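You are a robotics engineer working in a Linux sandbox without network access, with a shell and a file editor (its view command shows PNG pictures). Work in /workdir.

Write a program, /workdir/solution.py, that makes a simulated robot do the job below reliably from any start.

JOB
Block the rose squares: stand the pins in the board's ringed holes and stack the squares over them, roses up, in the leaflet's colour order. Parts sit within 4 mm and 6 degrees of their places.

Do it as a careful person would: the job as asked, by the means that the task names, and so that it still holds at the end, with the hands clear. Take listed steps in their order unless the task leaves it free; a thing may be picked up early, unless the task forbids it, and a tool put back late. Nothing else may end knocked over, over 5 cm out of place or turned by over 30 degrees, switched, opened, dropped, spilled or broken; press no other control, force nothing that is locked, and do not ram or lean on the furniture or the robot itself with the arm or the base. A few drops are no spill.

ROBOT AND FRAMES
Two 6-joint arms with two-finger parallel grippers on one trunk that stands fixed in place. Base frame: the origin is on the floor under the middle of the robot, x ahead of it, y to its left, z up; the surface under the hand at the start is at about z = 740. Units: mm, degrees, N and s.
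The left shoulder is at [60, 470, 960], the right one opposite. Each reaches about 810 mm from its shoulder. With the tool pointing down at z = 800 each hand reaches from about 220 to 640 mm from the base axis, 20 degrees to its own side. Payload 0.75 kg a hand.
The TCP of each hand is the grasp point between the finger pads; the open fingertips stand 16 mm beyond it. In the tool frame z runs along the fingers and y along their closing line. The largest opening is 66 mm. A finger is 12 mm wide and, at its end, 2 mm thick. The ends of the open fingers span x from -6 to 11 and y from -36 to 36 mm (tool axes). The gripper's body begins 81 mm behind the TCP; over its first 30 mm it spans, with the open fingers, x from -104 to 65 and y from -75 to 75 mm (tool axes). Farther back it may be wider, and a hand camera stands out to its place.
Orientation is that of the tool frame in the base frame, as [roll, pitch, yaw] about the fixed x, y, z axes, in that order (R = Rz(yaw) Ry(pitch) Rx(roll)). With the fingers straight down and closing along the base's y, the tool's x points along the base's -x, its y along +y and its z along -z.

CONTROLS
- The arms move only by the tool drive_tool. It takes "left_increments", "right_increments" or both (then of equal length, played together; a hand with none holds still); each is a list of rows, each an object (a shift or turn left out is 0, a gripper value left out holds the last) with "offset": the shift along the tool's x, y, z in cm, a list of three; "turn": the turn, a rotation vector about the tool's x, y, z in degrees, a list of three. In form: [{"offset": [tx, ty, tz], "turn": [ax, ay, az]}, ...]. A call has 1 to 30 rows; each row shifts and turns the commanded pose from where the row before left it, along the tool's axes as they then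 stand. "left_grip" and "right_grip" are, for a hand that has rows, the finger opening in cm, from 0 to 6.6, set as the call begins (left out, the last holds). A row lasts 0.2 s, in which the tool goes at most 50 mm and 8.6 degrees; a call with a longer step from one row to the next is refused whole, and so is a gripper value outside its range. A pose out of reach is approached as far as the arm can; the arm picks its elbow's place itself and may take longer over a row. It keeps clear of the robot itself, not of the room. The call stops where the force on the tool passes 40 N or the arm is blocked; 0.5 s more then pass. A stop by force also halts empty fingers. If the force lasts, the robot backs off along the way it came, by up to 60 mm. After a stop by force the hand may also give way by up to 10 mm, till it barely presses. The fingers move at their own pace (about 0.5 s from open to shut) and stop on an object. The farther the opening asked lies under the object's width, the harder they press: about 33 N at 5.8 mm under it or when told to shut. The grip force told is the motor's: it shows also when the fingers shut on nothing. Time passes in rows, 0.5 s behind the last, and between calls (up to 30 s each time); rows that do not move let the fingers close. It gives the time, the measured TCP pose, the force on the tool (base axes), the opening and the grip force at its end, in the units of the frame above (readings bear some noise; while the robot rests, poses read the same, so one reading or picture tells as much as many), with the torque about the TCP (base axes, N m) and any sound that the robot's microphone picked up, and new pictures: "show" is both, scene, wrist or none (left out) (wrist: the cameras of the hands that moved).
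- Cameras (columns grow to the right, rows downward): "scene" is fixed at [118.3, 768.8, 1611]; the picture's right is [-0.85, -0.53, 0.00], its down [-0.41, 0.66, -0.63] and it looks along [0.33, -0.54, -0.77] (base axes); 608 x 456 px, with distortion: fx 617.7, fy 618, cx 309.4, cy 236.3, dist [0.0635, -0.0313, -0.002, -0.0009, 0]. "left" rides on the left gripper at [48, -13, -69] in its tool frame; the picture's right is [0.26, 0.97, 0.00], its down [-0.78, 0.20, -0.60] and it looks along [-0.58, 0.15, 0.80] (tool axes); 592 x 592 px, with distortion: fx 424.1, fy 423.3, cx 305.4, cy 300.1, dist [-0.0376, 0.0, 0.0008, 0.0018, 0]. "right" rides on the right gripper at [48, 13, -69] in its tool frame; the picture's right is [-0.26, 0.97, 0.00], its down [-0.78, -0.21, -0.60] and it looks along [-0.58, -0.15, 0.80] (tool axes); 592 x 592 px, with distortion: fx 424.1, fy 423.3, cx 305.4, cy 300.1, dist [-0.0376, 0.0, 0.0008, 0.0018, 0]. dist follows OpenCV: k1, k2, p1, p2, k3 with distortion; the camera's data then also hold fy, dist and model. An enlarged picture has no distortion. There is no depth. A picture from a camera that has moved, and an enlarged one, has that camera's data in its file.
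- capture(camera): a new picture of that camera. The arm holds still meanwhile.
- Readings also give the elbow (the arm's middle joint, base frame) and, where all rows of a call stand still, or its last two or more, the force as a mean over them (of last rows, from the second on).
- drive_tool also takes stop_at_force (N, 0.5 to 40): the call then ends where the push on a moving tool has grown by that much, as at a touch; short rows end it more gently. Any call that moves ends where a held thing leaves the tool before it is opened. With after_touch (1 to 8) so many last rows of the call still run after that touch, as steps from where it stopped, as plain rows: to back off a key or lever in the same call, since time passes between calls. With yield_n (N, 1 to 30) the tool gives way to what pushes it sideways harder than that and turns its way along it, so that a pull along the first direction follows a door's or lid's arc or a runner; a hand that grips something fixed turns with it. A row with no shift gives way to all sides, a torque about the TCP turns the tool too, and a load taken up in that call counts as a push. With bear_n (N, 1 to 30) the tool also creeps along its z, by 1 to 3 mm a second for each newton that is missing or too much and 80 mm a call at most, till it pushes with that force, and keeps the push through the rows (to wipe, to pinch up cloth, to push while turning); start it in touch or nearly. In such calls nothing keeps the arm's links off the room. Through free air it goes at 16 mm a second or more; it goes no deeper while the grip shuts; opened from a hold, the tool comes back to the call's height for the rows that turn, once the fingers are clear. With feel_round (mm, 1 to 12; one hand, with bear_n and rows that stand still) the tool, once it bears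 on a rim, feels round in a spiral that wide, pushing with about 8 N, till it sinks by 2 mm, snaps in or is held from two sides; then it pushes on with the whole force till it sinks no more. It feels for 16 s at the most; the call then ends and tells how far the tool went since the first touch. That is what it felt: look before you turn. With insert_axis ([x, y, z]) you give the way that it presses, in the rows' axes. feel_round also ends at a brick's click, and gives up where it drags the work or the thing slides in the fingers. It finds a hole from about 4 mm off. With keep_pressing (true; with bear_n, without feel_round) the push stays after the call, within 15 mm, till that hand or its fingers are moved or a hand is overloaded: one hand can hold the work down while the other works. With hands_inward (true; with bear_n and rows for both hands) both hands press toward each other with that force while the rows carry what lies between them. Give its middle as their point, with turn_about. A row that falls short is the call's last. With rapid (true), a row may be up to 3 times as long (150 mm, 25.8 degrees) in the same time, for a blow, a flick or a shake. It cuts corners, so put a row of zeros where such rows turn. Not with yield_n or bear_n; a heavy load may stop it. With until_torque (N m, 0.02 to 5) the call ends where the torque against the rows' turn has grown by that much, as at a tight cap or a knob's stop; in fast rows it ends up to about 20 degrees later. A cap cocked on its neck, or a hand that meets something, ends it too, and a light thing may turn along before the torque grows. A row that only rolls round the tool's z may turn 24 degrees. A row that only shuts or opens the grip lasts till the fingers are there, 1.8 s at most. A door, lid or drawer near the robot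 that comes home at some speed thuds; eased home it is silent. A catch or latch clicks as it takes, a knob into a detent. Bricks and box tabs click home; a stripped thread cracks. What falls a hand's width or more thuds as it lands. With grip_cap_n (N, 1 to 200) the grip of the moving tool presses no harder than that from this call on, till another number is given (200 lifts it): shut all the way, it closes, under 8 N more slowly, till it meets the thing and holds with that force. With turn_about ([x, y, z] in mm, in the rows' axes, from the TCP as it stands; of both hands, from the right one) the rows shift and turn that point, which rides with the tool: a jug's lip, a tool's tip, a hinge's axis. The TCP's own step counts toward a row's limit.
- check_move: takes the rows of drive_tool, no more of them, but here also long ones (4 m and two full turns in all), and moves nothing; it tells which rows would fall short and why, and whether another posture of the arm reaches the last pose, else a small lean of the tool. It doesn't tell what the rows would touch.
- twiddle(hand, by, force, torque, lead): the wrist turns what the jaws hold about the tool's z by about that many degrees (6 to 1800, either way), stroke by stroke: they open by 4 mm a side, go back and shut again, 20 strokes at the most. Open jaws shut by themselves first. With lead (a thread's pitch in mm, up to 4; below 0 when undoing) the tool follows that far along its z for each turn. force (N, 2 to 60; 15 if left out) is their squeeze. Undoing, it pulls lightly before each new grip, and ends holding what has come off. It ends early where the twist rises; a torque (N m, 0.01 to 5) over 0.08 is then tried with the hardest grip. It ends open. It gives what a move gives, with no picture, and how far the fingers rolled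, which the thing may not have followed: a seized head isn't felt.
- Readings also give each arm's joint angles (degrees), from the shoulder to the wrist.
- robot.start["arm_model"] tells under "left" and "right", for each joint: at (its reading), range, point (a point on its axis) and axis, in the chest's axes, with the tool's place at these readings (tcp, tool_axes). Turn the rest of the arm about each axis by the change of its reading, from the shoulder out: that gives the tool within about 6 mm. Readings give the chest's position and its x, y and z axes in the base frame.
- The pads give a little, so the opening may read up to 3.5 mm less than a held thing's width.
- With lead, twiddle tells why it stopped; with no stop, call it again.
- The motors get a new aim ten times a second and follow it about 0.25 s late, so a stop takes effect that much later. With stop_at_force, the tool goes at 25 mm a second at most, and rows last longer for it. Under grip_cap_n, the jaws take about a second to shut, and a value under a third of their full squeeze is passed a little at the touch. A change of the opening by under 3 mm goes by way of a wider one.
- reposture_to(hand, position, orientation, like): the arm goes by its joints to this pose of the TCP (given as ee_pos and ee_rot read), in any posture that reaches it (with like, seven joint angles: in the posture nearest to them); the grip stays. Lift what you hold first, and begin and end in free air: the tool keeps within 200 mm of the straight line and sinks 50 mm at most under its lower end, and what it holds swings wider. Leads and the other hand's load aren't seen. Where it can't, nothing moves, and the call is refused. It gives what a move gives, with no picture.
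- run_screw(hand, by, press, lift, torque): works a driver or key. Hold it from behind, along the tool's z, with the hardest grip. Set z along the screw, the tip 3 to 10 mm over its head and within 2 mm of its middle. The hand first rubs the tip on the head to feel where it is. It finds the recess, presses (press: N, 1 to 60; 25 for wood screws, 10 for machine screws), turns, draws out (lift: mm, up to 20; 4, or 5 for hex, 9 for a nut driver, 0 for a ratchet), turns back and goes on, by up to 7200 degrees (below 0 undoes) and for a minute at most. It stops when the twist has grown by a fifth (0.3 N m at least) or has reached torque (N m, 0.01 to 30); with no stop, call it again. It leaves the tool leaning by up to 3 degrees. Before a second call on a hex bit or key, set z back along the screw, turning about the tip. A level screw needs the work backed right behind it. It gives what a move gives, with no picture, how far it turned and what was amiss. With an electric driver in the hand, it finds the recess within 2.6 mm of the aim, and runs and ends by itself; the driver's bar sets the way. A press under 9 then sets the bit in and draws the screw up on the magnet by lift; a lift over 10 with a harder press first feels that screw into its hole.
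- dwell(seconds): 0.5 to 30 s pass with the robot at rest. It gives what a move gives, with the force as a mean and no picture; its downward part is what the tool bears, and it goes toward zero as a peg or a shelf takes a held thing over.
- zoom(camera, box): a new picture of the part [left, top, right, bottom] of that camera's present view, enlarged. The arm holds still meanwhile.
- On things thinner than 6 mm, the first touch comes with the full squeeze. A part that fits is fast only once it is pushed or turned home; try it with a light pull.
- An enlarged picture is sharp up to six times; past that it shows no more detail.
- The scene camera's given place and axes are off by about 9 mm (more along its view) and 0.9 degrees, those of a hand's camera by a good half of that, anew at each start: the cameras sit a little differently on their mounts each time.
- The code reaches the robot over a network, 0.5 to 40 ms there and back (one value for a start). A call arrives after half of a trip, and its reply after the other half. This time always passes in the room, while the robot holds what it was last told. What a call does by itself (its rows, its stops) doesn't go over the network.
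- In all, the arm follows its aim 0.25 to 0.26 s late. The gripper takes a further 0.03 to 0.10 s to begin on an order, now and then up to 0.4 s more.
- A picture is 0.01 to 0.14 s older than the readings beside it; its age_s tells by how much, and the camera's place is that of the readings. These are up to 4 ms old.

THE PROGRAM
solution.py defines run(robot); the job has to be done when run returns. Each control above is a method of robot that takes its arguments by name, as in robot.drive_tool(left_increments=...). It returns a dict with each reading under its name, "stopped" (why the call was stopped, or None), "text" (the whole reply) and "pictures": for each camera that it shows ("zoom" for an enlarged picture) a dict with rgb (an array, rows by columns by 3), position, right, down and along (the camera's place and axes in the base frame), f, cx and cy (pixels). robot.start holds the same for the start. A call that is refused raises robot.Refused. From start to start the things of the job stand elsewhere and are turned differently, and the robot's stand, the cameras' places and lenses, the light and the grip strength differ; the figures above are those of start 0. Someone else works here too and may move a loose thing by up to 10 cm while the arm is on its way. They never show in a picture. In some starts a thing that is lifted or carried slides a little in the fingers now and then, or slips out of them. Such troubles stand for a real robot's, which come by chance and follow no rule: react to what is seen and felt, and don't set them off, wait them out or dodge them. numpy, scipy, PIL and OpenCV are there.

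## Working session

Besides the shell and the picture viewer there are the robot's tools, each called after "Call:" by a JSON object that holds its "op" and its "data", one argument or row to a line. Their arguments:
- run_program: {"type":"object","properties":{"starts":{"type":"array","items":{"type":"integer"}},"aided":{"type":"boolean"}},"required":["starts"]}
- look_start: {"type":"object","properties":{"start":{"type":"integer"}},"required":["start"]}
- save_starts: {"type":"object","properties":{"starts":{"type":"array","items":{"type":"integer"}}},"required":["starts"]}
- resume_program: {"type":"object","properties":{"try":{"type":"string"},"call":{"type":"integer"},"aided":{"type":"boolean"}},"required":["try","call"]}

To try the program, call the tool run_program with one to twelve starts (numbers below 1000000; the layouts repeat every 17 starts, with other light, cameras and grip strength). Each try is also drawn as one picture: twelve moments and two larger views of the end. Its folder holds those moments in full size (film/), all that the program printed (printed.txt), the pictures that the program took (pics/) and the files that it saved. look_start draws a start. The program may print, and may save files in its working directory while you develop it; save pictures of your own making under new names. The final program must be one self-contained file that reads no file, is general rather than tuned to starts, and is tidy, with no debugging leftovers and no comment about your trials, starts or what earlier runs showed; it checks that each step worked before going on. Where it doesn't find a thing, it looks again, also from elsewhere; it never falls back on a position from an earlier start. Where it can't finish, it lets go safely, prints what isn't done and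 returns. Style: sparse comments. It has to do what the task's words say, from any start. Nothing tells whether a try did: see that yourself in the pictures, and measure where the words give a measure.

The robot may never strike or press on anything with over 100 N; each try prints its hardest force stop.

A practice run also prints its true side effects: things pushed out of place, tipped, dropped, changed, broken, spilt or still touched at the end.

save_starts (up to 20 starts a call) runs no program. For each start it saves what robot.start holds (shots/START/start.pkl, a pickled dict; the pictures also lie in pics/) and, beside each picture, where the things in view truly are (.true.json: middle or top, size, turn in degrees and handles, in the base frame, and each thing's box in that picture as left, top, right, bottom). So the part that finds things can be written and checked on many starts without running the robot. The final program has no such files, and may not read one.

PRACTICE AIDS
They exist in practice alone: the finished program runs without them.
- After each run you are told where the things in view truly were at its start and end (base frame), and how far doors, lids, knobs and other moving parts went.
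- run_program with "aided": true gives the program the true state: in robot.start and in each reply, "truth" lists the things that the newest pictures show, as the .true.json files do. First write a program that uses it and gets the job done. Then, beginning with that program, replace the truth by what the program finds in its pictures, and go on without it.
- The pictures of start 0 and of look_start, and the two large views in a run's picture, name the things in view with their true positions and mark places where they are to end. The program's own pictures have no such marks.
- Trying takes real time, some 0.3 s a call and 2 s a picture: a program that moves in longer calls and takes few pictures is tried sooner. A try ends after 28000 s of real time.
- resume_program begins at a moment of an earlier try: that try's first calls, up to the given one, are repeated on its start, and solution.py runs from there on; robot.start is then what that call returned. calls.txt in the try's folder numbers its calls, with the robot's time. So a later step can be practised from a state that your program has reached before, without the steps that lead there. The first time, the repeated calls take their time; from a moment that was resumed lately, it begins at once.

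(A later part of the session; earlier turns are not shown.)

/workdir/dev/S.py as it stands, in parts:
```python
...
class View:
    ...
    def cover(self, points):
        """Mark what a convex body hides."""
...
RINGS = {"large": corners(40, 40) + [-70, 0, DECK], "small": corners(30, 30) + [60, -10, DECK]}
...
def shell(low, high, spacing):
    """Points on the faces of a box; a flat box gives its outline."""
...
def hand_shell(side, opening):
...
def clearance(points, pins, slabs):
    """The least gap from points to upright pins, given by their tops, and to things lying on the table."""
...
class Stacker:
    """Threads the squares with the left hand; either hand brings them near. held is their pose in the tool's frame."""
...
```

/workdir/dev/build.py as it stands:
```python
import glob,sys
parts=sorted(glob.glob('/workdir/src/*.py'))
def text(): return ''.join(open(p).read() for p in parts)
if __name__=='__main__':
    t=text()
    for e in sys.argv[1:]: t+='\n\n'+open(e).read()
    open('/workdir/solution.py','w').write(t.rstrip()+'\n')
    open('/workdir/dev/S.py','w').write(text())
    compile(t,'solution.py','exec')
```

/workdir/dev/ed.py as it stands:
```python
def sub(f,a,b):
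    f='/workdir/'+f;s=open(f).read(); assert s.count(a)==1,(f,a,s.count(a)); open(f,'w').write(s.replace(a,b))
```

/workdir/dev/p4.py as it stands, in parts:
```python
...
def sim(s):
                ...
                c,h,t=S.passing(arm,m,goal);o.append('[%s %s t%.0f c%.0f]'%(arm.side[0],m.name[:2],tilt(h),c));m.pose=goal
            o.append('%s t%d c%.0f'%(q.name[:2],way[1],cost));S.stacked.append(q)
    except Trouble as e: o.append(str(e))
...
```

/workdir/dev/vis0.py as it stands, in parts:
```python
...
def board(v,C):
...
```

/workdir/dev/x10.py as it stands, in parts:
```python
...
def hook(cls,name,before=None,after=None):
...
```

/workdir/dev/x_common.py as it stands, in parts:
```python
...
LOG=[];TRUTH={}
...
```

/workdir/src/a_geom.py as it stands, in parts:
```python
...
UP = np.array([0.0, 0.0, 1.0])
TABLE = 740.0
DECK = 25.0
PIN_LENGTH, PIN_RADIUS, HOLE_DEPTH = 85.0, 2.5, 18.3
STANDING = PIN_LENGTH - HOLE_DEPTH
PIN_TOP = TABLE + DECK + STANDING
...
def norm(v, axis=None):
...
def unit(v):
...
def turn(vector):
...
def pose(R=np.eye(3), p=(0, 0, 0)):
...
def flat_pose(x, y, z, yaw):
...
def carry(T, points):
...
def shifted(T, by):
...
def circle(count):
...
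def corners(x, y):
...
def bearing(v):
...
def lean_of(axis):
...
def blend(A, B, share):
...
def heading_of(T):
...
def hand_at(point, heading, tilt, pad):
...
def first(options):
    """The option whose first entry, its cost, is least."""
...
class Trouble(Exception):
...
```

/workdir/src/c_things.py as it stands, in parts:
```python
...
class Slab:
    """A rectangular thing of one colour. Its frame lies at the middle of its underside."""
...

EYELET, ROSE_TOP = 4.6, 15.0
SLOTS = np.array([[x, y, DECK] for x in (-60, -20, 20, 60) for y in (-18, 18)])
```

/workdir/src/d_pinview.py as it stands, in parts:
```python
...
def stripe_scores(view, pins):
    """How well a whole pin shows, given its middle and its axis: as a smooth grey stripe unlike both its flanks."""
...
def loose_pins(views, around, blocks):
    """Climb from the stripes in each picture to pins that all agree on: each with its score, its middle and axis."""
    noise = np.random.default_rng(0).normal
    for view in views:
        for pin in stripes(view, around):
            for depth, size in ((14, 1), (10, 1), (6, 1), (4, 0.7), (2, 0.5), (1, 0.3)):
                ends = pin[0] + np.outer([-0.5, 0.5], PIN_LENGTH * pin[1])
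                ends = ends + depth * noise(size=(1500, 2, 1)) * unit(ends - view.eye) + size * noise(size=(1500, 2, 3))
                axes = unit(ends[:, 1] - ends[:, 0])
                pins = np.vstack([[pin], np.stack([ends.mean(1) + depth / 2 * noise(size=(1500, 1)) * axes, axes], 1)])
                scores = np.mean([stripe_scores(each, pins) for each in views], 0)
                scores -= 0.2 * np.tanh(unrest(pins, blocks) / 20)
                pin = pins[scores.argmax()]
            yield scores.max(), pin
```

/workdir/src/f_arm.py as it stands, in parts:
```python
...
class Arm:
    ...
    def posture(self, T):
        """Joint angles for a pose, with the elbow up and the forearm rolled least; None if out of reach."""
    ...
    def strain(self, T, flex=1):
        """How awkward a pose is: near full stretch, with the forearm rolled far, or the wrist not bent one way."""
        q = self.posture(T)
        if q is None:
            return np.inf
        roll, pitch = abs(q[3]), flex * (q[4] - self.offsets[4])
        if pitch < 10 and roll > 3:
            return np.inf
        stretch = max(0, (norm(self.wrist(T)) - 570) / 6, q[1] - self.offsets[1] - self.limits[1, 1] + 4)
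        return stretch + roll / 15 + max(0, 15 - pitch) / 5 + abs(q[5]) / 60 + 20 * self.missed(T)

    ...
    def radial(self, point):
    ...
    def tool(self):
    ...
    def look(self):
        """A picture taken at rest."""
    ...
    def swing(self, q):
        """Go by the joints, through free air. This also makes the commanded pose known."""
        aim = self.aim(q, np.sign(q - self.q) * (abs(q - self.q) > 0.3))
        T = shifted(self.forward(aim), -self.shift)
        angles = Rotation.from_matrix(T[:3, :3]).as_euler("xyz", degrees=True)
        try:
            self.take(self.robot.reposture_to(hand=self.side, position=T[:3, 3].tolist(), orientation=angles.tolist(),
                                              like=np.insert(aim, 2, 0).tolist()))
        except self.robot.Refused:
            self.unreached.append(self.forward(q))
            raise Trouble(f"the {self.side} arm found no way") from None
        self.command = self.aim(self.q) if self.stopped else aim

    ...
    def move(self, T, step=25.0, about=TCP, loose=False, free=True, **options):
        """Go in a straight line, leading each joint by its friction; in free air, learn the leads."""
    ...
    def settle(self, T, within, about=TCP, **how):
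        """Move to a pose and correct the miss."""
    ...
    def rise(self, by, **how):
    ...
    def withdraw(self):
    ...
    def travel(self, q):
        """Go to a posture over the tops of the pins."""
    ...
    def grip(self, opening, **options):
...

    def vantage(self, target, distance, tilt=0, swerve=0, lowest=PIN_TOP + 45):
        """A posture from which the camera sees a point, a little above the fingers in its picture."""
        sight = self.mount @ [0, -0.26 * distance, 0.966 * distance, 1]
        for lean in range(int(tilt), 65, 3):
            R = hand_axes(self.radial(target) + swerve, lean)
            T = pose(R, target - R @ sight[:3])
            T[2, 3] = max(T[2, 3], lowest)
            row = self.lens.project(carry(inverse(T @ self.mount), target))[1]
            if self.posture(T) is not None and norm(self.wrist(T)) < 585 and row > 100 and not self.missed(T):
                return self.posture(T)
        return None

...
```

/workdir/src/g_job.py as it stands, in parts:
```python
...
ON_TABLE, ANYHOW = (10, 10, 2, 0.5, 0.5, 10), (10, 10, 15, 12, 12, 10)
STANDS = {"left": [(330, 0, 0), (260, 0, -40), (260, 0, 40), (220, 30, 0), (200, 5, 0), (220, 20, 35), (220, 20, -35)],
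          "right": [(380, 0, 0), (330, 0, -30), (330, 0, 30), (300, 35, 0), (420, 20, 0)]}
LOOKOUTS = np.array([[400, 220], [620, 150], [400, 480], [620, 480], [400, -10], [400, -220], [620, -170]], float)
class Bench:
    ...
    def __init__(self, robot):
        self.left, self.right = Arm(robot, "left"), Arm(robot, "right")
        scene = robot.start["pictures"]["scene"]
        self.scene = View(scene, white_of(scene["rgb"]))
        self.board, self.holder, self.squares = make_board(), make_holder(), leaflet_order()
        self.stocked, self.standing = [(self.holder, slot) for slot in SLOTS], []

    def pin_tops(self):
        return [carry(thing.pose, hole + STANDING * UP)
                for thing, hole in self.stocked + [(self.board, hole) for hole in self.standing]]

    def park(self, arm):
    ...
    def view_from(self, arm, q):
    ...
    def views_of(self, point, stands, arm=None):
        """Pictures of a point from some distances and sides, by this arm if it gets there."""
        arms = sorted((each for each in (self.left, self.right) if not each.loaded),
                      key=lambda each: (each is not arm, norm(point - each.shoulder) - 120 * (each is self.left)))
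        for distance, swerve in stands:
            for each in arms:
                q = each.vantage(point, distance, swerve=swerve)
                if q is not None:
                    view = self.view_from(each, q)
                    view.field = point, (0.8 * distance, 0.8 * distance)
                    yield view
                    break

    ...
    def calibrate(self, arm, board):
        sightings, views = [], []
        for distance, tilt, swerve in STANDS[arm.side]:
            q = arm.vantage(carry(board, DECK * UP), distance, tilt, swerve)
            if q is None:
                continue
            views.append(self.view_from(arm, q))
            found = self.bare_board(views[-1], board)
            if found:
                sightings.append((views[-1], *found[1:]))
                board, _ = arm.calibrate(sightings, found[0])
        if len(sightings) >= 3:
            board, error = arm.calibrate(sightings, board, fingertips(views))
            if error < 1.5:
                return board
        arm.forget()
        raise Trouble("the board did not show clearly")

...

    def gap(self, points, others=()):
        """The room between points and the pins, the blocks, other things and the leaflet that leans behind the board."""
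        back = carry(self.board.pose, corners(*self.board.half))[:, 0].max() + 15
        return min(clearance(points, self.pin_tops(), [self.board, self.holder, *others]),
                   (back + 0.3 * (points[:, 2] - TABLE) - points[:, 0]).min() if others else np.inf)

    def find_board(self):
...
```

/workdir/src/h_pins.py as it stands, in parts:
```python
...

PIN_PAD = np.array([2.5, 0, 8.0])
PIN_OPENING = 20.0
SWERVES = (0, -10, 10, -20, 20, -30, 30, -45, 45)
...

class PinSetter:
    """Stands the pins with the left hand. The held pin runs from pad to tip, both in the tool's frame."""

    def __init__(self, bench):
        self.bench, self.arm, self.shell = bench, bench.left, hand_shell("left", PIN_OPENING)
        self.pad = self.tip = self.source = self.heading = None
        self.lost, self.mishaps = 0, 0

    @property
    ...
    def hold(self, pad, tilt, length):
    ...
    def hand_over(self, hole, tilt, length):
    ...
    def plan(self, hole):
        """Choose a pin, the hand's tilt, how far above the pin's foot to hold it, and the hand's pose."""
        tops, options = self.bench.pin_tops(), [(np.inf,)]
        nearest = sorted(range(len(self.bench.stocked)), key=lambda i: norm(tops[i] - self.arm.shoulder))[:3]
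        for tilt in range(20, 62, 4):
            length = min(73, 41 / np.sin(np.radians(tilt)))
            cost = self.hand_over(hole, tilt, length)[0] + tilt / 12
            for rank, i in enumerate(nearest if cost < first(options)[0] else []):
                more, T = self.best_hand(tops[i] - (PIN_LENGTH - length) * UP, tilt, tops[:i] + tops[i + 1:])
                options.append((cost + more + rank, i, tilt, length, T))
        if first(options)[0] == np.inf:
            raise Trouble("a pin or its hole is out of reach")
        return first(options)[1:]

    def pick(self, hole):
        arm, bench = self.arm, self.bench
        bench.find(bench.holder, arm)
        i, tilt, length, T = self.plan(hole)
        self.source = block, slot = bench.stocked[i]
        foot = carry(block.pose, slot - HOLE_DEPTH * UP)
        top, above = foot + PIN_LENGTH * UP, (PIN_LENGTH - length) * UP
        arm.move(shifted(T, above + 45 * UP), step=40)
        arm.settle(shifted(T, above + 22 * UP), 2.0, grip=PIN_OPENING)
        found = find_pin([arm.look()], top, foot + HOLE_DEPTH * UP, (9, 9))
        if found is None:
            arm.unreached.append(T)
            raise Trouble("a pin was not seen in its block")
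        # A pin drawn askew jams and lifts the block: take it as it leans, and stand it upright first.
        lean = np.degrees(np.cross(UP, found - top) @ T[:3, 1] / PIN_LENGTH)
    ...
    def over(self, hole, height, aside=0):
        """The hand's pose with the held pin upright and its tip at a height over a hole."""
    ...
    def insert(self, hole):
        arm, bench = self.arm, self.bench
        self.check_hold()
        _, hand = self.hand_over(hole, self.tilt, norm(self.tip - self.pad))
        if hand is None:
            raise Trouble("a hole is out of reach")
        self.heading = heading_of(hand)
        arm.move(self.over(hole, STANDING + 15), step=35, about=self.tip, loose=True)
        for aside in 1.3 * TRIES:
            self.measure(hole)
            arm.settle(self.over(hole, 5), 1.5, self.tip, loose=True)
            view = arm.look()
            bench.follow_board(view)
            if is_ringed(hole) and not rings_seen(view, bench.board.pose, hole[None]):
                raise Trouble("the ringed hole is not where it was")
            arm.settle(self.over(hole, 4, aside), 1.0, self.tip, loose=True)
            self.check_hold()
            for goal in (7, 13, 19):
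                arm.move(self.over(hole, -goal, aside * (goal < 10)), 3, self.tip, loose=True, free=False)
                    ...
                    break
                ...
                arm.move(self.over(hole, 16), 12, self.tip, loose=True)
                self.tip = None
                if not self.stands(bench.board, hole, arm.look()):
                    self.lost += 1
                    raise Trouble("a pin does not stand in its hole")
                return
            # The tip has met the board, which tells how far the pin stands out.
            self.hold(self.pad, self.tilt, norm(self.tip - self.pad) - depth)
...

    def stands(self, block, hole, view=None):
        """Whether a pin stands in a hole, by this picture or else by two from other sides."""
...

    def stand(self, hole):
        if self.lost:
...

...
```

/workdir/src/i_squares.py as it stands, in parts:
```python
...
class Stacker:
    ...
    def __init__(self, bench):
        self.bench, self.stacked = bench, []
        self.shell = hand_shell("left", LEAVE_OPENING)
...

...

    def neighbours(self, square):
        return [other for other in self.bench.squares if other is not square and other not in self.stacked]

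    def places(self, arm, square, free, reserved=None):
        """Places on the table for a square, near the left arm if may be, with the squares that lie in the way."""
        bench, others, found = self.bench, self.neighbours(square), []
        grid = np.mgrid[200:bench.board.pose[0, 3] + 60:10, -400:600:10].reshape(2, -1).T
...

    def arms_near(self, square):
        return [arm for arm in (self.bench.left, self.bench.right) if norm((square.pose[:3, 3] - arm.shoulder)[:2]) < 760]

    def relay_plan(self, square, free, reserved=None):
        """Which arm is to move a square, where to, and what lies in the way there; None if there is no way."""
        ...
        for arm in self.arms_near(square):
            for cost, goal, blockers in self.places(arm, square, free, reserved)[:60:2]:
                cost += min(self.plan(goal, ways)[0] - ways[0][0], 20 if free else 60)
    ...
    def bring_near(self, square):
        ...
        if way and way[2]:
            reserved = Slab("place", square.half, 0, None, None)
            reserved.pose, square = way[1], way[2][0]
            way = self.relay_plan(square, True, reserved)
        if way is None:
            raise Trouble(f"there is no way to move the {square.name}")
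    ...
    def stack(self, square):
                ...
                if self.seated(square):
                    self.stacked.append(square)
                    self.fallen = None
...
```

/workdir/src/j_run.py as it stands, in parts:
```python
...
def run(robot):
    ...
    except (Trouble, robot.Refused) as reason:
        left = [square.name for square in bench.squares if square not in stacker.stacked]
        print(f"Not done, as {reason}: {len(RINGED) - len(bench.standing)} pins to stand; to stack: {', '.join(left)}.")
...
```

View /workdir/dev/t.png

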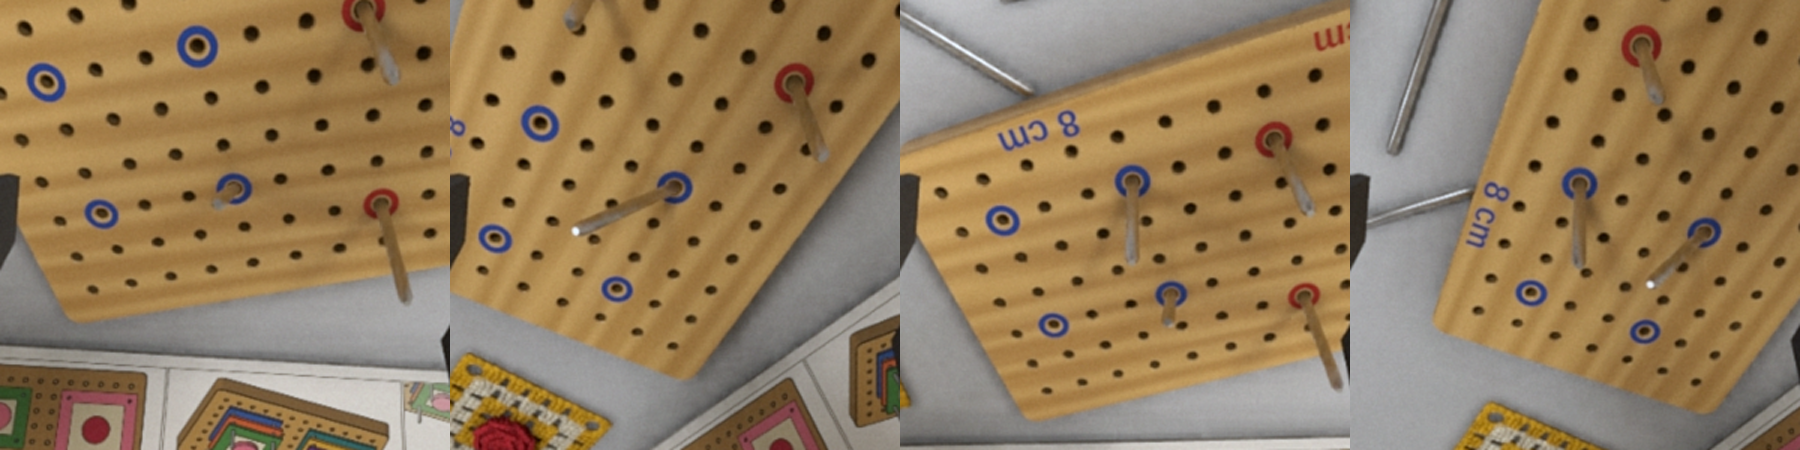

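```bash
cd /workdir && python3 - <<'EOF'
import sys; sys.path.insert(0,'dev')
from ed import sub
# ---- move neighbours/places to Bench
s=open('src/i_squares.py').read()
a=s.index('    def neighbours(');b=s.index('    def arms_near(')
s=s[:a]+s[b:]
s=s.replace('self.neighbours(','self.bench.neighbours(').replace('self.places(','self.bench.places(').replace('self.stacked.append','bench.stacked.append')
s=s.replace('self.bench, self.stacked = bench, []','self.bench = bench')
s=s.replace('''            reserved = Slab("place", square.half, 0, None, None)
            reserved.pose, square = way[1], way[2][0]
            way = self.relay_plan(square, True, reserved)
''','''            square, reserved = way[2][0], make_place(square.half, way[1])
            way = self.relay_plan(square, True, reserved)
''')
open('src/i_squares.py','w').write(s)
sub('src/j_run.py','not in stacker.stacked','not in bench.stacked')
sub('src/c_things.py','''EYELET, ROSE_TOP''','''def make_place(half, T):
    place = Slab("place", half, 0, None, None)
    place.pose = T
    return place


EYELET, ROSE_TOP''')
sub('src/g_job.py','''self.stocked, self.standing = [(self.holder, slot) for slot in SLOTS], []''','''self.stocked, self.standing, self.stacked = list(SLOTS), [], []''')
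sub('src/g_job.py','''        return [carry(thing.pose, hole + STANDING * UP)
                for thing, hole in self.stocked + [(self.board, hole) for hole in self.standing]]
''','''        return [carry(block.pose, hole + STANDING * UP)
                for block, holes in ((self.holder, self.stocked), (self.board, self.standing)) for hole in holes]

    def neighbours(self, thing):
        return [square for square in self.squares if square is not thing and square not in self.stacked]
''')
sub('src/g_job.py','''    def gap(self, points, others=()):
        """The room between points and the pins, the blocks, other things and the leaflet that leans behind the board."""
        back = carry(self.board.pose, corners(*self.board.half))[:, 0].max() + 15
        return min(clearance(points, self.pin_tops(), [self.board, self.holder, *others]),
                   (back + 0.3 * (points[:, 2] - TABLE) - points[:, 0]).min() if others else np.inf)
''','''    def back(self):
        """The x beyond which the leaflet may lean."""
        return carry(self.board.pose, corners(*self.board.half))[:, 0].max() + 15

    def gap(self, points, others=()):
        """The room between points and the pins and blocks; given other things, also those and the leaflet."""
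        return min(clearance(points, self.pin_tops(), [self.board, self.holder, *others]),
                   (self.back() + 0.3 * (points[:, 2] - TABLE) - points[:, 0]).min() if others else np.inf)

    def places(self, arm, thing, free, reserved=None):
        """Places on the table for a thing, near the left arm if may be, with the squares that lie in the way."""
        others, found = self.neighbours(thing), []
        grid = np.mgrid[200:self.board.pose[0, 3] + 60:10, -400:600:10].reshape(2, -1).T
        grid = grid[[cv2.pointPolygonTest(self.ground, point.tolist(), True) > thing.half[0] - 8 for point in grid]]
        own, left = (norm(grid - each.shoulder[:2], 1) for each in (arm, self.left))
        effort = (np.maximum(own - 600, 0) / 10 + np.maximum(left - 580, 0) / 8 + np.maximum(400 - left, 0) / 12
                  + norm(grid - thing.pose[:2, 3], 1) / 150 + 20 * (grid[:, 0] > self.board.pose[0, 3]))
        for yaw in range(0, 90, 15):
            gap = np.min([block.gaps(thing.half, grid, yaw) for block in (self.board, self.holder, reserved) if block], 0)
            gaps = np.array([other.gaps(thing.half, grid, yaw) for other in others]).reshape(len(others), len(grid))
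            blocked = gaps < 9
            gap = np.minimum(gap, np.where(blocked, 20, gaps).min(0, initial=20))
            cost = effort + (20 - gap) / 3 + 12 * blocked.sum(0)
            fit = (gap > 9) & (own > 280) & (own < 720) & (blocked.sum(0) == 0 if free else left < 700)
            found += [(cost[i], flat_pose(*grid[i], TABLE, yaw), list(itertools.compress(others, blocked[:, i])))
                      for i in np.nonzero(fit)[0]]
        return sorted(found, key=lambda option: option[0])
''')
sub('src/g_job.py','''STANDS = {"left": [(330, 0, 0), (260, 0, -40), (260, 0, 40), (220, 30, 0), (200, 5, 0), (220, 20, 35), (220, 20, -35)],
          "right": [(380, 0, 0), (330, 0, -30), (330, 0, 30), (300, 35, 0), (420, 20, 0)]}''','''# A stand is the camera's distance, and the hand's swerve and tilt.
STANDS = {"left": [(330, 0, 0), (260, -40, 0), (260, 40, 0), (220, 0, 30), (200, 0, 5), (220, 35, 20), (220, -35, 20)],
          "right": [(380, 0, 0), (330, -30, 0), (330, 30, 0), (300, 0, 35), (420, 0, 20)]}''')
sub('src/g_job.py','''        for distance, swerve in stands:
            for each in arms:
                q = each.vantage(point, distance, swerve=swerve)
                if q is not None:
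                    view = self.view_from(each, q)
                    view.field = point, (0.8 * distance, 0.8 * distance)''','''        for stand in stands:
            for each in arms:
                q = each.vantage(point, *stand)
                if q is not None:
                    view = self.view_from(each, q)
                    view.field = point, (0.8 * stand[0], 0.8 * stand[0])''')
sub('src/g_job.py','''        for distance, tilt, swerve in STANDS[arm.side]:
            q = arm.vantage(carry(board, DECK * UP), distance, tilt, swerve)''','''        for stand in STANDS[arm.side]:
            q = arm.vantage(carry(board, DECK * UP), *stand)''')
sub('src/f_arm.py','def vantage(self, target, distance, tilt=0, swerve=0, lowest=PIN_TOP + 45):','def vantage(self, target, distance, swerve, tilt=0):')
sub('src/f_arm.py','T[2, 3] = max(T[2, 3], lowest)','T[2, 3] = max(T[2, 3], PIN_TOP + 45)')
sub('src/f_arm.py','''        aim = self.aim(q, np.sign(q - self.q) * (abs(q - self.q) > 0.3))
''','''        if q is None:
            raise Trouble(f"a place is out of the {self.side} arm's reach")
        aim = self.aim(q, np.sign(q - self.q) * (abs(q - self.q) > 0.3))
''')
sub('src/d_pinview.py','''            yield scores.max(), pin

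''','''            yield scores.max(), pin


def rooted_pin(views, mouth):
    """The best pin that sticks in a hole, upright or not. It mirrors the wood there, so less contrast will do."""
    axes = unit(np.mgrid[-0.8:0.8:0.02, -0.8:0.8:0.02, 1:2].reshape(3, -1).T)
    pins = np.stack([mouth + (PIN_LENGTH / 2 - 5) * axes, axes], 1)
    scores = np.mean([stripe_scores(view, pins) for view in views], 0)
    return 1.8 * scores.max(), pins[scores.argmax()]

''')
# ---- pins
s=open('src/h_pins.py').read()
s=s.replace('''PIN_PAD = np.array([2.5, 0, 8.0])
''','''PIN_PAD, LOW_PAD = np.array([2.5, 0, 8.0]), np.array([-2.0, 0, 13.5])
''')
s=s.replace('''        self.pad = self.tip = self.source = self.heading = None
        self.lost, self.mishaps = 0, 0
''','''        self.pad = self.tip = self.slot = self.heading = None
        self.dropped, self.mishaps = [], 0
''')
s=s.replace('''            length = min(73, 41 / np.sin(np.radians(tilt)))
''','''            length = length_in_view(tilt)
''')
s=s.replace('''class PinSetter:''','''def length_in_view(tilt):
    """How far a pin may stand out of the fingers for the camera to see its tip."""
    return min(73, 41 / np.sin(np.radians(tilt)))


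class PinSetter:''')
s=s.replace('''        self.source = block, slot = bench.stocked[i]
        foot = carry(block.pose, slot - HOLE_DEPTH * UP)
''','''        block, self.slot = bench.holder, bench.stocked[i]
        foot = carry(block.pose, self.slot - HOLE_DEPTH * UP)
''')
s=s.replace('''        self.heading = heading_of(hand)
''','''        self.heading = heading_of(hand)
        if self.mishaps or self.pad is LOW_PAD:
            arm.travel(arm.posture(shifted(hand, 140 * UP)))
''')
s=s.replace('''                self.tip = None
                if not self.stands(bench.board, hole, arm.look()):
                    self.lost += 1
                    raise Trouble("a pin does not stand in its hole")
                return
''','''                if not self.stands(bench.board, hole, arm.look()):
                    raise Trouble("a pin does not stand in its hole")
                return
''')
a=s.index('    def stand(self, hole):')
s=s[:a]+'''    def seek(self, hole, near):
        """Search for a dropped pin, by pictures from three sides: its middle and its axis."""
        bench = self.bench
        mouths = carry(bench.board.pose, hole), carry(bench.holder.pose, self.slot)
        for point in [near, (mouths[0] + mouths[1]) / 2, *mouths, *(near + 130 * circle(6))]:
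            for _ in range(3):
                point = np.r_[point[:2], TABLE + 15]
                views = list(bench.views_of(point, [(260, 45), (260, 0, 25), (260, -45)], self.arm))
                for view, top in itertools.product(views, bench.pin_tops()):
                    view.cover(top + np.vstack([3 * circle(6), 3 * circle(6) - STANDING * UP]))
                found = list(loose_pins(views, point, [bench.board, bench.holder]))
                found += [rooted_pin(views, mouth) for mouth in mouths if len(views) > 2]
                cost, pin = first([(0, None)] + [(-score, pin) for score, pin in found if pin[0, 0] < bench.back() - 15])
                if -cost < 0.35:
                    break
                if norm((pin[0] - point)[:2]) < 40:
                    if -cost > 0.5 and len(views) > 1:
                        return pin
                    break
                point = pin[0]
        raise Trouble("a dropped pin was not found")

    def gathering(self, pin, hole):
        """The best way to take a loose pin, so that it can be stood if may be: cost, tilt, length and the hand's pose."""
        options = [(np.inf,)]
        for tilt in (40, 52, 58, 64, 90):
            length = length_in_view(tilt)
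            cost = min(self.hand_over(hole, tilt, length)[0], 30) + tilt / 12
            for axis, swerve, skew in itertools.product((pin[1], -pin[1]), (0, 180), (0, -12, 12)):
                heading = bearing(axis) + swerve
                lean = tilt + bearing([-axis[2], axis @ turn([0, 0, heading])[:, 0]])
                T = hand_at(pin[0] + (PIN_LENGTH / 2 - length) * axis, heading + skew, lean, LOW_PAD)
                strain = max(self.arm.strain(T), self.arm.strain(shifted(T, 110 * UP)))
                if strain < np.inf and -45 < lean < 65:
                    points = carry(T, self.shell)[self.shell[:, 2] < 5]
                    gap = min(self.bench.gap(points, self.bench.squares), points[:, 2].min() - TABLE)
                    if gap > 1:
                        options.append((cost + strain + abs(skew) / 4 + 2 * max(0, 5 - gap), tilt, length, T))
        return first(options)

    def gather(self, hole):
        """Take up a dropped pin, unless it has fallen into a hole or is better left till the block is empty."""
        arm, bench = self.arm, self.bench
        pin = self.seek(hole, self.dropped[-1])
        self.dropped[-1] = pin[0]
        for block, mouth, filled in (bench.board, hole, bench.standing), (bench.holder, self.slot, bench.stocked):
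            if abs(pin[1, 2]) > 0.98 and self.stands(block, mouth):
                filled.append(mouth)
                self.dropped.pop()
                return
        cost, *way = self.gathering(pin, hole)
        if cost > 30 and bench.stocked and bench.gap(pin[:1]) < 20 and bench.board.gaps(np.zeros(2), pin[:1, :2], 0) > 25:
            return
        if not way:
            raise Trouble("there is no way to take up a dropped pin")
        tilt, length, T = way
        arm.travel(arm.posture(shifted(T, 110 * UP)))
        arm.settle(shifted(T, 70 * UP), 2.0, grip=PIN_OPENING)
        arm.settle(shifted(T, 7 * UP), 1.5, LOW_PAD, step=10)
        arm.move(shifted(T, -2 * UP), 2, LOW_PAD, free=False)
        arm.grip(0)
        if arm.width < 2:
            arm.unreached.append(T)
            raise Trouble("the fingers missed a pin")
        self.dropped.pop()
        self.hold(LOW_PAD, tilt, length)
        arm.move(shifted(T, 20 * UP), 4, LOW_PAD, free=False)
        arm.rise(150)

    def lay_aside(self):
        """Lay the held pin on a free place, as level as the hand can."""
        arm, options = self.arm, [(np.inf, None)]
        points = np.vstack([self.shell, self.tip])
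        for (cost, place, _), swerve in itertools.product(self.bench.places(arm, make_place((45, 45), arm.tool), True)[:60:4], SWERVES):
            T = hand_at(place[:3, 3], arm.radial(place[:3, 3]) + swerve, max(self.tilt - 90, -20), (self.pad + self.tip) / 2)
            T = shifted(T, (TABLE + 5 - carry(T, points)[:, 2].min()) * UP)
            if self.bench.gap(carry(T, points), self.bench.squares) > 5:
                options.append((cost + max(arm.strain(T), arm.strain(shifted(T, 130 * UP))), T))
        T = first(options)[1]
        if T is not None:
            arm.rise(40)
            arm.swing(arm.posture(shifted(T, 130 * UP)))
            arm.move(T, step=12)
            arm.grip(PIN_OPENING)

    def stand(self, hole):
        bench, count = self.bench, len(self.bench.standing)
        if self.tip is None and self.dropped:
            self.gather(hole)
        if len(bench.standing) == count:
            if self.tip is None:
                self.pick(hole)
            self.insert(hole)
            bench.standing.append(hole)
        self.tip, self.mishaps = None, 0

    def recover(self):
        arm = self.arm
        if self.tip is None and arm.shut:
            arm.grip(PIN_OPENING)
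        arm.withdraw()
        self.mishaps += self.tip is not None
        if self.tip is not None and arm.loaded and self.mishaps > 1:
            self.lay_aside()
        if self.tip is not None and not arm.loaded:
            self.dropped.append(arm.tool[:3, 3])
            self.tip, self.mishaps = None, 0
        self.bench.find_board()


'''
open('src/h_pins.py','w').write(s)
EOF
python3 dev/build.py
sed -i 's/S.stacked.append/b.stacked.append/; s/r=Slab(.p.,q.half,0,None,None);r.pose=goal/r=make_place(q.half,goal)/' dev/p4.py
cat > dev/p8.py <<'EOF'
from p4 import *
import collections
rng=np.random.default_rng(1);R=collections.defaultdict(collections.Counter)
for s in range(17):
    b=sim(s);P=PinSetter(b)
    holes=[h for k in RINGS for h in sorted(RINGS[k],key=lambda h:-norm(carry(b.board.pose,h)-b.left.shoulder))]
    slots=sorted(SLOTS,key=lambda h:norm(carry(b.holder.pose,h)-b.left.shoulder));o=[]
    for k,h in enumerate(holes):
        b.standing=holes[:k];b.stocked=slots[k+1:]
        o.append('%.0f'%min(P.hand_over(h,t,length_in_view(t))[0] for t in (52,58)))
        for _ in range(2):
          while True:
            a,c=carry(b.holder.pose,slots[k]),carry(b.board.pose,h);f=rng.uniform();ax=turn([0,0,rng.uniform(0,360)])[:,0];m=a+f*(c-a)+40*ax
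            on=[x for x in (b.board,b.holder) if x.gaps(np.zeros(2),m[None,:2],0)[0]<0];m[2]=767.5 if on else 742.5
            pts=m+np.linspace(-42,42,20)[:,None]*ax
            if b.gap(pts,b.squares)>2: break
          c=P.gathering(np.array([m,ax]),h)[0];R[on[0].name if on else 'table']['none' if c==np.inf else 'aside' if c>30 else 'ok']+=1
    print(s,' '.join(o),flush=True)
print(dict(R))
EOF
time python3 dev/p8.py
```

```text
0 2 4 5 6 6 7 8 8
1 5 6 7 8 3 6 5 6
2 5 6 7 8 3 6 7 7
3 5 7 7 8 2 4 10 7
4 5 6 7 8 3 6 4 6
5 4 5 6 7 2 6 6 5
6 1 3 4 5 10 3 1 3
7 5 6 7 8 7 7 8 8
8 5 6 10 8 3 6 5 6
9 6 7 8 8 5 7 7 8
10 6 7 8 8 5 7 6 8
11 5 6 7 8 4 6 5 6
12 6 7 8 8 4 7 6 7
13 5 6 7 8 4 6 7 6
14 4 5 7 7 1 5 3 6
15 1 2 4 5 3 5 2 3
16 4 6 6 7 2 6 6 6
{'board': Counter({'ok': 135, 'none': 17, 'aside': 8}), 'pin block': Counter({'ok': 53, 'aside': 3, 'none': 3}), 'table': Counter({'ok': 28, 'none': 22, 'aside': 3})}
real	0m17.608s
user	0m17.511s
sys	0m0.139s
```

```bash
cd /workdir && python3 - <<'EOF'
import sys; sys.path.insert(0,'dev')
from ed import sub
sub('src/h_pins.py','''        options = [(np.inf,)]
        for tilt in (40, 52, 58, 64, 90):
            length = length_in_view(tilt)
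''','''        options, shell = [(np.inf,)], hand_shell("left", LOW_OPENING)
        for tilt, length in (40, 63), (52, 52), (58, 48), (64, 45), (58, 38), (75, 42), (75, 20), (90, 42), (90, 14):
''')
sub('src/h_pins.py','points = carry(T, self.shell)[self.shell[:, 2] < 5]','points = carry(T, shell[shell[:, 2] < 5])')
sub('src/h_pins.py','PIN_OPENING = 20.0','PIN_OPENING, LOW_OPENING = 20.0, 14.0')
sub('src/h_pins.py','arm.settle(shifted(T, 70 * UP), 2.0, grip=PIN_OPENING)','arm.settle(shifted(T, 70 * UP), 2.0, grip=LOW_OPENING)')
sub('src/h_pins.py','if gap > 1:','if gap > 0:')
EOF
python3 dev/build.py; python3 dev/p8.py | tail -1
cat > dev/x12.py <<'EOF'
DROPS={}
def lying(r): return [(np.round(t['centre']).astype(int).tolist(),round(t['yaw']),round(t['tilt'])) for t in r.truth if t['name']=='blocking pin' and t['tilt']>8]
_ins=PinSetter.insert
def insert(self,hole):
    k=len(self.bench.standing);f=DROPS.pop(k,None);arm=self.arm
    if f is not None:
        self.heading=heading_of(self.hand_over(hole,self.tilt,norm(self.tip-self.pad))[1])
        arm.move(blend(arm.tool,self.over(hole,STANDING+15-max(0,f-1)*100),min(f,1)),step=35);arm.grip(7);arm.grip(0);print('\nDROP',k,f,end=' ')
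    _ins(self,hole)
PinSetter.insert=insert
_seek=PinSetter.seek
def seek(self,hole,near):
    n=len(LOG);p=_seek(self,hole,near);print('seek',n,len(LOG)-n,p[0].round().astype(int),round(lean_of(p[1])),lying(SPY[0]),end=' ');return p
PinSetter.seek=seek
_ga=PinSetter.gathering
def gathering(self,*a):
    r=_ga(self,*a);print('way',np.round(r[:3]).tolist() if len(r)>1 else None,end=' ');return r
PinSetter.gathering=gathering
hook(PinSetter,'lay_aside',lambda s:print('ASIDE',end=' '))
hook(PinSetter,'gather',None,lambda s,h:print('w',s.arm.width,end=' '))
def stack(self,q): raise Trouble('end')
Stacker.stack=stack;Stacker.recover=lambda s:0
_run2=run
def run(robot):
    rng=np.random.default_rng(int(robot.start['left_ee_pos'][0]*10))
    for k in rng.choice(8,5,replace=False): DROPS[int(k)]=round(rng.uniform(0,1.3),2)
    _run2(robot)
EOF
python3 dev/build.py dev/x_common.py dev/x10.py dev/x12.py
```

```text
{'board': Counter({'ok': 143, 'none': 10, 'aside': 7}), 'pin block': Counter({'ok': 54, 'none': 3, 'aside': 2}), 'table': Counter({'ok': 39, 'none': 8, 'aside': 6})}
```

Call:
{"op": "run_program", "data": {
  "starts": [3,7,10],
  "aided": true
}}

```text
start 3: the program ran to its end; ended at 520 s after 372 calls; force stops 0; side effects: none; picture: runs/031_start3/film.png
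truly, at the start (base frame, mm): blocking board middle [535.0, 111.0, 752.0], turned -74.0 degrees; blocking pin middle [310.0, 141.0, 789.0], turned -78.0 degrees; blocking pin middle [346.0, 149.0, 789.0], turned -78.0 degrees; blocking pin middle [319.0, 102.0, 789.0], turned -78.0 degrees; blocking pin middle [354.0, 109.0, 789.0], turned -78.0 degrees; large rose square middle [356.0, 358.0, 747.0], turned -75.0 degrees; large rose square middle [610.0, -121.0, 747.0], turned -173.0 degrees; large rose square middle [559.0, 349.0, 747.0], turned 18.0 degrees; large rose square middle [388.0, -119.0, 747.0], turned 97.0 degrees; blocking pin middle [327.0, 63.0, 789.0], turned -78.0 degrees; blocking pin middle [362.0, 70.0, 789.0], turned -78.0 degrees; blocking pin middle [335.0, 24.0, 789.0], turned -78.0 degrees; blocking pin middle [370.0, 31.0, 789.0], turned -78.0 degrees; small rose square middle [360.0, -262.0, 747.0], turned -164.0 degrees; small rose square middle [446.0, 506.0, 747.0], turned 27.0 degrees; small rose square middle [519.0, -282.0, 747.0], turned 72.0 degrees
truly, at the end (base frame, mm): blocking board middle [535.0, 111.0, 752.0], turned -74.0 degrees; blocking pin middle [565.0, 151.0, 789.0], turned 133.0 degrees; blocking pin middle [322.0, 103.0, 789.0], turned -79.0 degrees; blocking pin middle [356.0, 111.0, 788.0], turned -79.0 degrees; large rose square middle [356.0, 358.0, 747.0], turned -75.0 degrees; large rose square middle [610.0, -121.0, 747.0], turned -173.0 degrees; large rose square middle [559.0, 349.0, 747.0], turned 18.0 degrees; large rose square middle [388.0, -119.0, 747.0], turned 97.0 degrees; blocking pin middle [328.0, 65.0, 788.0], turned -79.0 degrees; blocking pin middle [364.0, 72.0, 788.0], turned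 -79.0 degrees; blocking pin middle [336.0, 25.0, 788.0], turned -79.0 degrees; blocking pin middle [371.0, 32.0, 788.0], turned -79.0 degrees; small rose square middle [360.0, -262.0, 747.0], turned -164.0 degrees; small rose square middle [446.0, 506.0, 747.0], turned 27.0 degrees; small rose square middle [519.0, -282.0, 747.0], turned 72.0 degrees; mobile spiral middle [369.0, -448.0, 754.0], turned -90.0 degrees

DROP 0 0.52 [T a pin slipped out of the fingers 25 112] seek 26 6 [443 192 768] 90 [([446, 194, 767], -6, 90)] way [12.0, 52.0, 52.0] w 3.8 1 
DROP 1 0.02 [T a pin slipped out of the fingers 39 210] seek 40 3 [342 162 797] 23 [([565, 151, 789], 133, 180), ([37, 195, 48], -157, 90)] way [9.0, 40.0, 63.0] [T the fingers missed a pin 43 238] seek 44 15 [343 163 797] 24 [([565, 151, 789], 133, 180), ([37, 195, 48], -157, 90)] way [12.0, 40.0, 63.0] [T the fingers missed a pin 59 318] seek 60 9 [342 163 796] 25 [([565, 151, 789], 133, 180), ([37, 195, 48], -157, 90)] way [17.0, 58.0, 48.0] [T the fingers missed a pin 69 373] seek 70 3 [341 164 796] 26 [([565, 151, 789], 133, 180), ([37, 195, 48], -157, 90)] way [12.0, 40.0, 63.0] [T the fingers missed a pin 73 405] seek 74 3 [341 164 796] 26 [([565, 151, 789], 133, 180), ([37, 195, 48], -157, 90)] way [19.0, 58.0, 48.0] [T the fingers missed a pin 77 436] seek 78 15 [332 146 798] 17 [([565, 151, 789], 133, 180), ([37, 195, 48], -157, 90)] way [9.0, 40.0, 63.0] [T the fingers missed a pin 93 515] Not done, as the fingers missed a pin: 7 pins to stand; to stack: teal square, blue square, yellow square, orange square, purple square, green square, pink square.
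93 520

start 7: the program ran to its end; ended at 462 s after 369 calls; force stops 0; side effects: blocking pin2 is still touched; picture: runs/031_start7/film.png
truly, at the start (base frame, mm): blocking board middle [498.0, 196.0, 752.0], turned 81.0 degrees; blocking pin middle [322.0, 230.0, 789.0], turned -96.0 degrees; blocking pin middle [358.0, 227.0, 789.0], turned -96.0 degrees; blocking pin middle [318.0, 190.0, 789.0], turned -96.0 degrees; blocking pin middle [354.0, 187.0, 789.0], turned -96.0 degrees; large rose square middle [318.0, 447.0, 747.0], turned -70.0 degrees; large rose square middle [490.0, -31.0, 747.0], turned 13.0 degrees; large rose square middle [554.0, 424.0, 747.0], turned 88.0 degrees; large rose square middle [360.0, -92.0, 747.0], turned 88.0 degrees; blocking pin middle [314.0, 151.0, 789.0], turned -96.0 degrees; blocking pin middle [350.0, 147.0, 789.0], turned -96.0 degrees; blocking pin middle [310.0, 111.0, 789.0], turned -96.0 degrees; blocking pin middle [346.0, 107.0, 789.0], turned -96.0 degrees; small rose square middle [382.0, -232.0, 747.0], turned -173.0 degrees; small rose square middle [441.0, 510.0, 747.0], turned -95.0 degrees; small rose square middle [598.0, -206.0, 747.0], turned -71.0 degrees
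truly, at the end (base frame, mm): blocking board middle [498.0, 196.0, 752.0], turned 81.0 degrees; blocking pin middle [521.0, 80.0, 790.0], turned -54.0 degrees; blocking pin middle [313.0, 467.0, 1017.0], turned -96.0 degrees; blocking pin middle [533.0, 160.0, 789.0], turned 116.0 degrees; blocking pin middle [442.0, 93.0, 789.0], turned -93.0 degrees; large rose square middle [318.0, 447.0, 747.0], turned -70.0 degrees; large rose square middle [490.0, -31.0, 747.0], turned 13.0 degrees; large rose square middle [554.0, 424.0, 747.0], turned 88.0 degrees; large rose square middle [360.0, -92.0, 747.0], turned 88.0 degrees; blocking pin middle [315.0, 151.0, 788.0], turned -95.0 degrees; blocking pin middle [350.0, 147.0, 788.0], turned -95.0 degrees; blocking pin middle [312.0, 112.0, 788.0], turned -95.0 degrees; blocking pin middle [346.0, 107.0, 788.0], turned -95.0 degrees; small rose square middle [382.0, -232.0, 747.0], turned -173.0 degrees; small rose square middle [441.0, 510.0, 747.0], turned -95.0 degrees; small rose square middle [598.0, -206.0, 747.0], turned -71.0 degrees

DROP 0 1.16 [T a pin slipped out of the fingers 24 101] seek 25 3 [528  84 802] 2 [] w 65.9 0 
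DROP 1 0.85 [T a pin slipped out of the fingers 32 146] seek 33 6 [469 193 767] 90 [([462, 189, 767], -127, 90)] way [22.0, 58.0, 38.0] w 3.6 1 
DROP 2 0.5 [T a pin slipped out of the fingers 46 240] seek 47 6 [359 200 767] 90 [([355, 194, 766], -125, 90)] way [38.0, 90.0, 14.0] w 65.9 1 seek 60 3 [361 200 768] 90 [([356, 195, 766], -125, 90)] way [13.0, 52.0, 52.0] w 3.6 
DROP 3 0.3 [T a pin slipped out of the fingers 63 342] seek 64 3 [400 192 767] 90 [([391, 189, 767], -132, 91)] way [23.0, 64.0, 45.0] w 3.6 [T the left arm found no way 67 371] [T the ringed hole is not where it was 83 448] ASIDE [T the left arm found no way 83 452] ASIDE [T the left arm found no way 83 453] ASIDE [T the left arm found no way 83 455] ASIDE [T the left arm found no way 83 457] Not done, as the left arm found no way: 5 pins to stand; to stack: teal square, blue square, yellow square, orange square, purple square, green square, pink square.
83 462

start 10: the program ran to its end; ended at 266 s after 194 calls; force stops 0; side effects: blocking pin1 is still touched; picture: runs/031_start10/film.png
truly, at the start (base frame, mm): blocking board middle [536.0, 219.0, 752.0], turned -81.0 degrees; blocking pin middle [292.0, 249.0, 789.0], turned -91.0 degrees; blocking pin middle [328.0, 249.0, 789.0], turned -91.0 degrees; blocking pin middle [291.0, 209.0, 789.0], turned -91.0 degrees; blocking pin middle [327.0, 209.0, 789.0], turned -91.0 degrees; large rose square middle [354.0, 367.0, 747.0], turned -64.0 degrees; large rose square middle [574.0, -30.0, 747.0], turned -72.0 degrees; large rose square middle [685.0, 478.0, 747.0], turned -179.0 degrees; large rose square middle [385.0, -16.0, 747.0], turned 27.0 degrees; blocking pin middle [290.0, 169.0, 789.0], turned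 -91.0 degrees; blocking pin middle [326.0, 169.0, 789.0], turned -91.0 degrees; blocking pin middle [289.0, 129.0, 789.0], turned -91.0 degrees; blocking pin middle [325.0, 129.0, 789.0], turned -91.0 degrees; small rose square middle [372.0, -185.0, 747.0], turned -53.0 degrees; small rose square middle [425.0, 491.0, 747.0], turned -88.0 degrees; small rose square middle [626.0, -180.0, 747.0], turned -23.0 degrees
truly, at the end (base frame, mm): blocking board middle [523.0, 296.0, 752.0], turned -81.0 degrees; blocking pin middle [322.0, 476.0, 1018.0], turned 103.0 degrees; blocking pin middle [325.0, 246.0, 788.0], turned -89.0 degrees; blocking pin middle [291.0, 205.0, 788.0], turned -89.0 degrees; blocking pin middle [326.0, 204.0, 789.0], turned -89.0 degrees; large rose square middle [354.0, 367.0, 747.0], turned -64.0 degrees; large rose square middle [574.0, -30.0, 747.0], turned -72.0 degrees; large rose square middle [685.0, 478.0, 747.0], turned -179.0 degrees; large rose square middle [385.0, -16.0, 747.0], turned 27.0 degrees; blocking pin middle [290.0, 163.0, 788.0], turned -75.0 degrees; blocking pin middle [330.0, 163.0, 788.0], turned -75.0 degrees; blocking pin middle [291.0, 125.0, 788.0], turned -90.0 degrees; blocking pin middle [327.0, 126.0, 788.0], turned -90.0 degrees; small rose square middle [372.0, -185.0, 747.0], turned -53.0 degrees; small rose square middle [425.0, 491.0, 747.0], turned -88.0 degrees; small rose square middle [626.0, -180.0, 747.0], turned -23.0 degrees

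DROP 0 0.55 [T a pin slipped out of the fingers 22 99] seek 23 6 [421 196 739] 90 [([423, 201, 742], -131, 90)] way [36.0, 75.0, 20.0] w 3.8 [T the left arm found no way 29 141] (moved board 29 [-10  80]) [T a pin has turned in the fingers 33 159] ASIDE seek 34 3 [431  91 737] 90 [([434, 97, 742], -134, 90)] way [36.0, 64.0, 45.0] [T the fingers missed a pin 37 204] seek 38 3 [433  90 738] 90 [([434, 97, 742], -134, 90)] way [36.0, 64.0, 45.0] w 3.4 [T the left arm found no way 41 242] [T a pin has turned in the fingers 44 257] ASIDE [T the left arm found no way 44 261] Not done, as the left arm found no way: 8 pins to stand; to stack: teal square, blue square, yellow square, orange square, purple square, green square, pink square.
44 266
```

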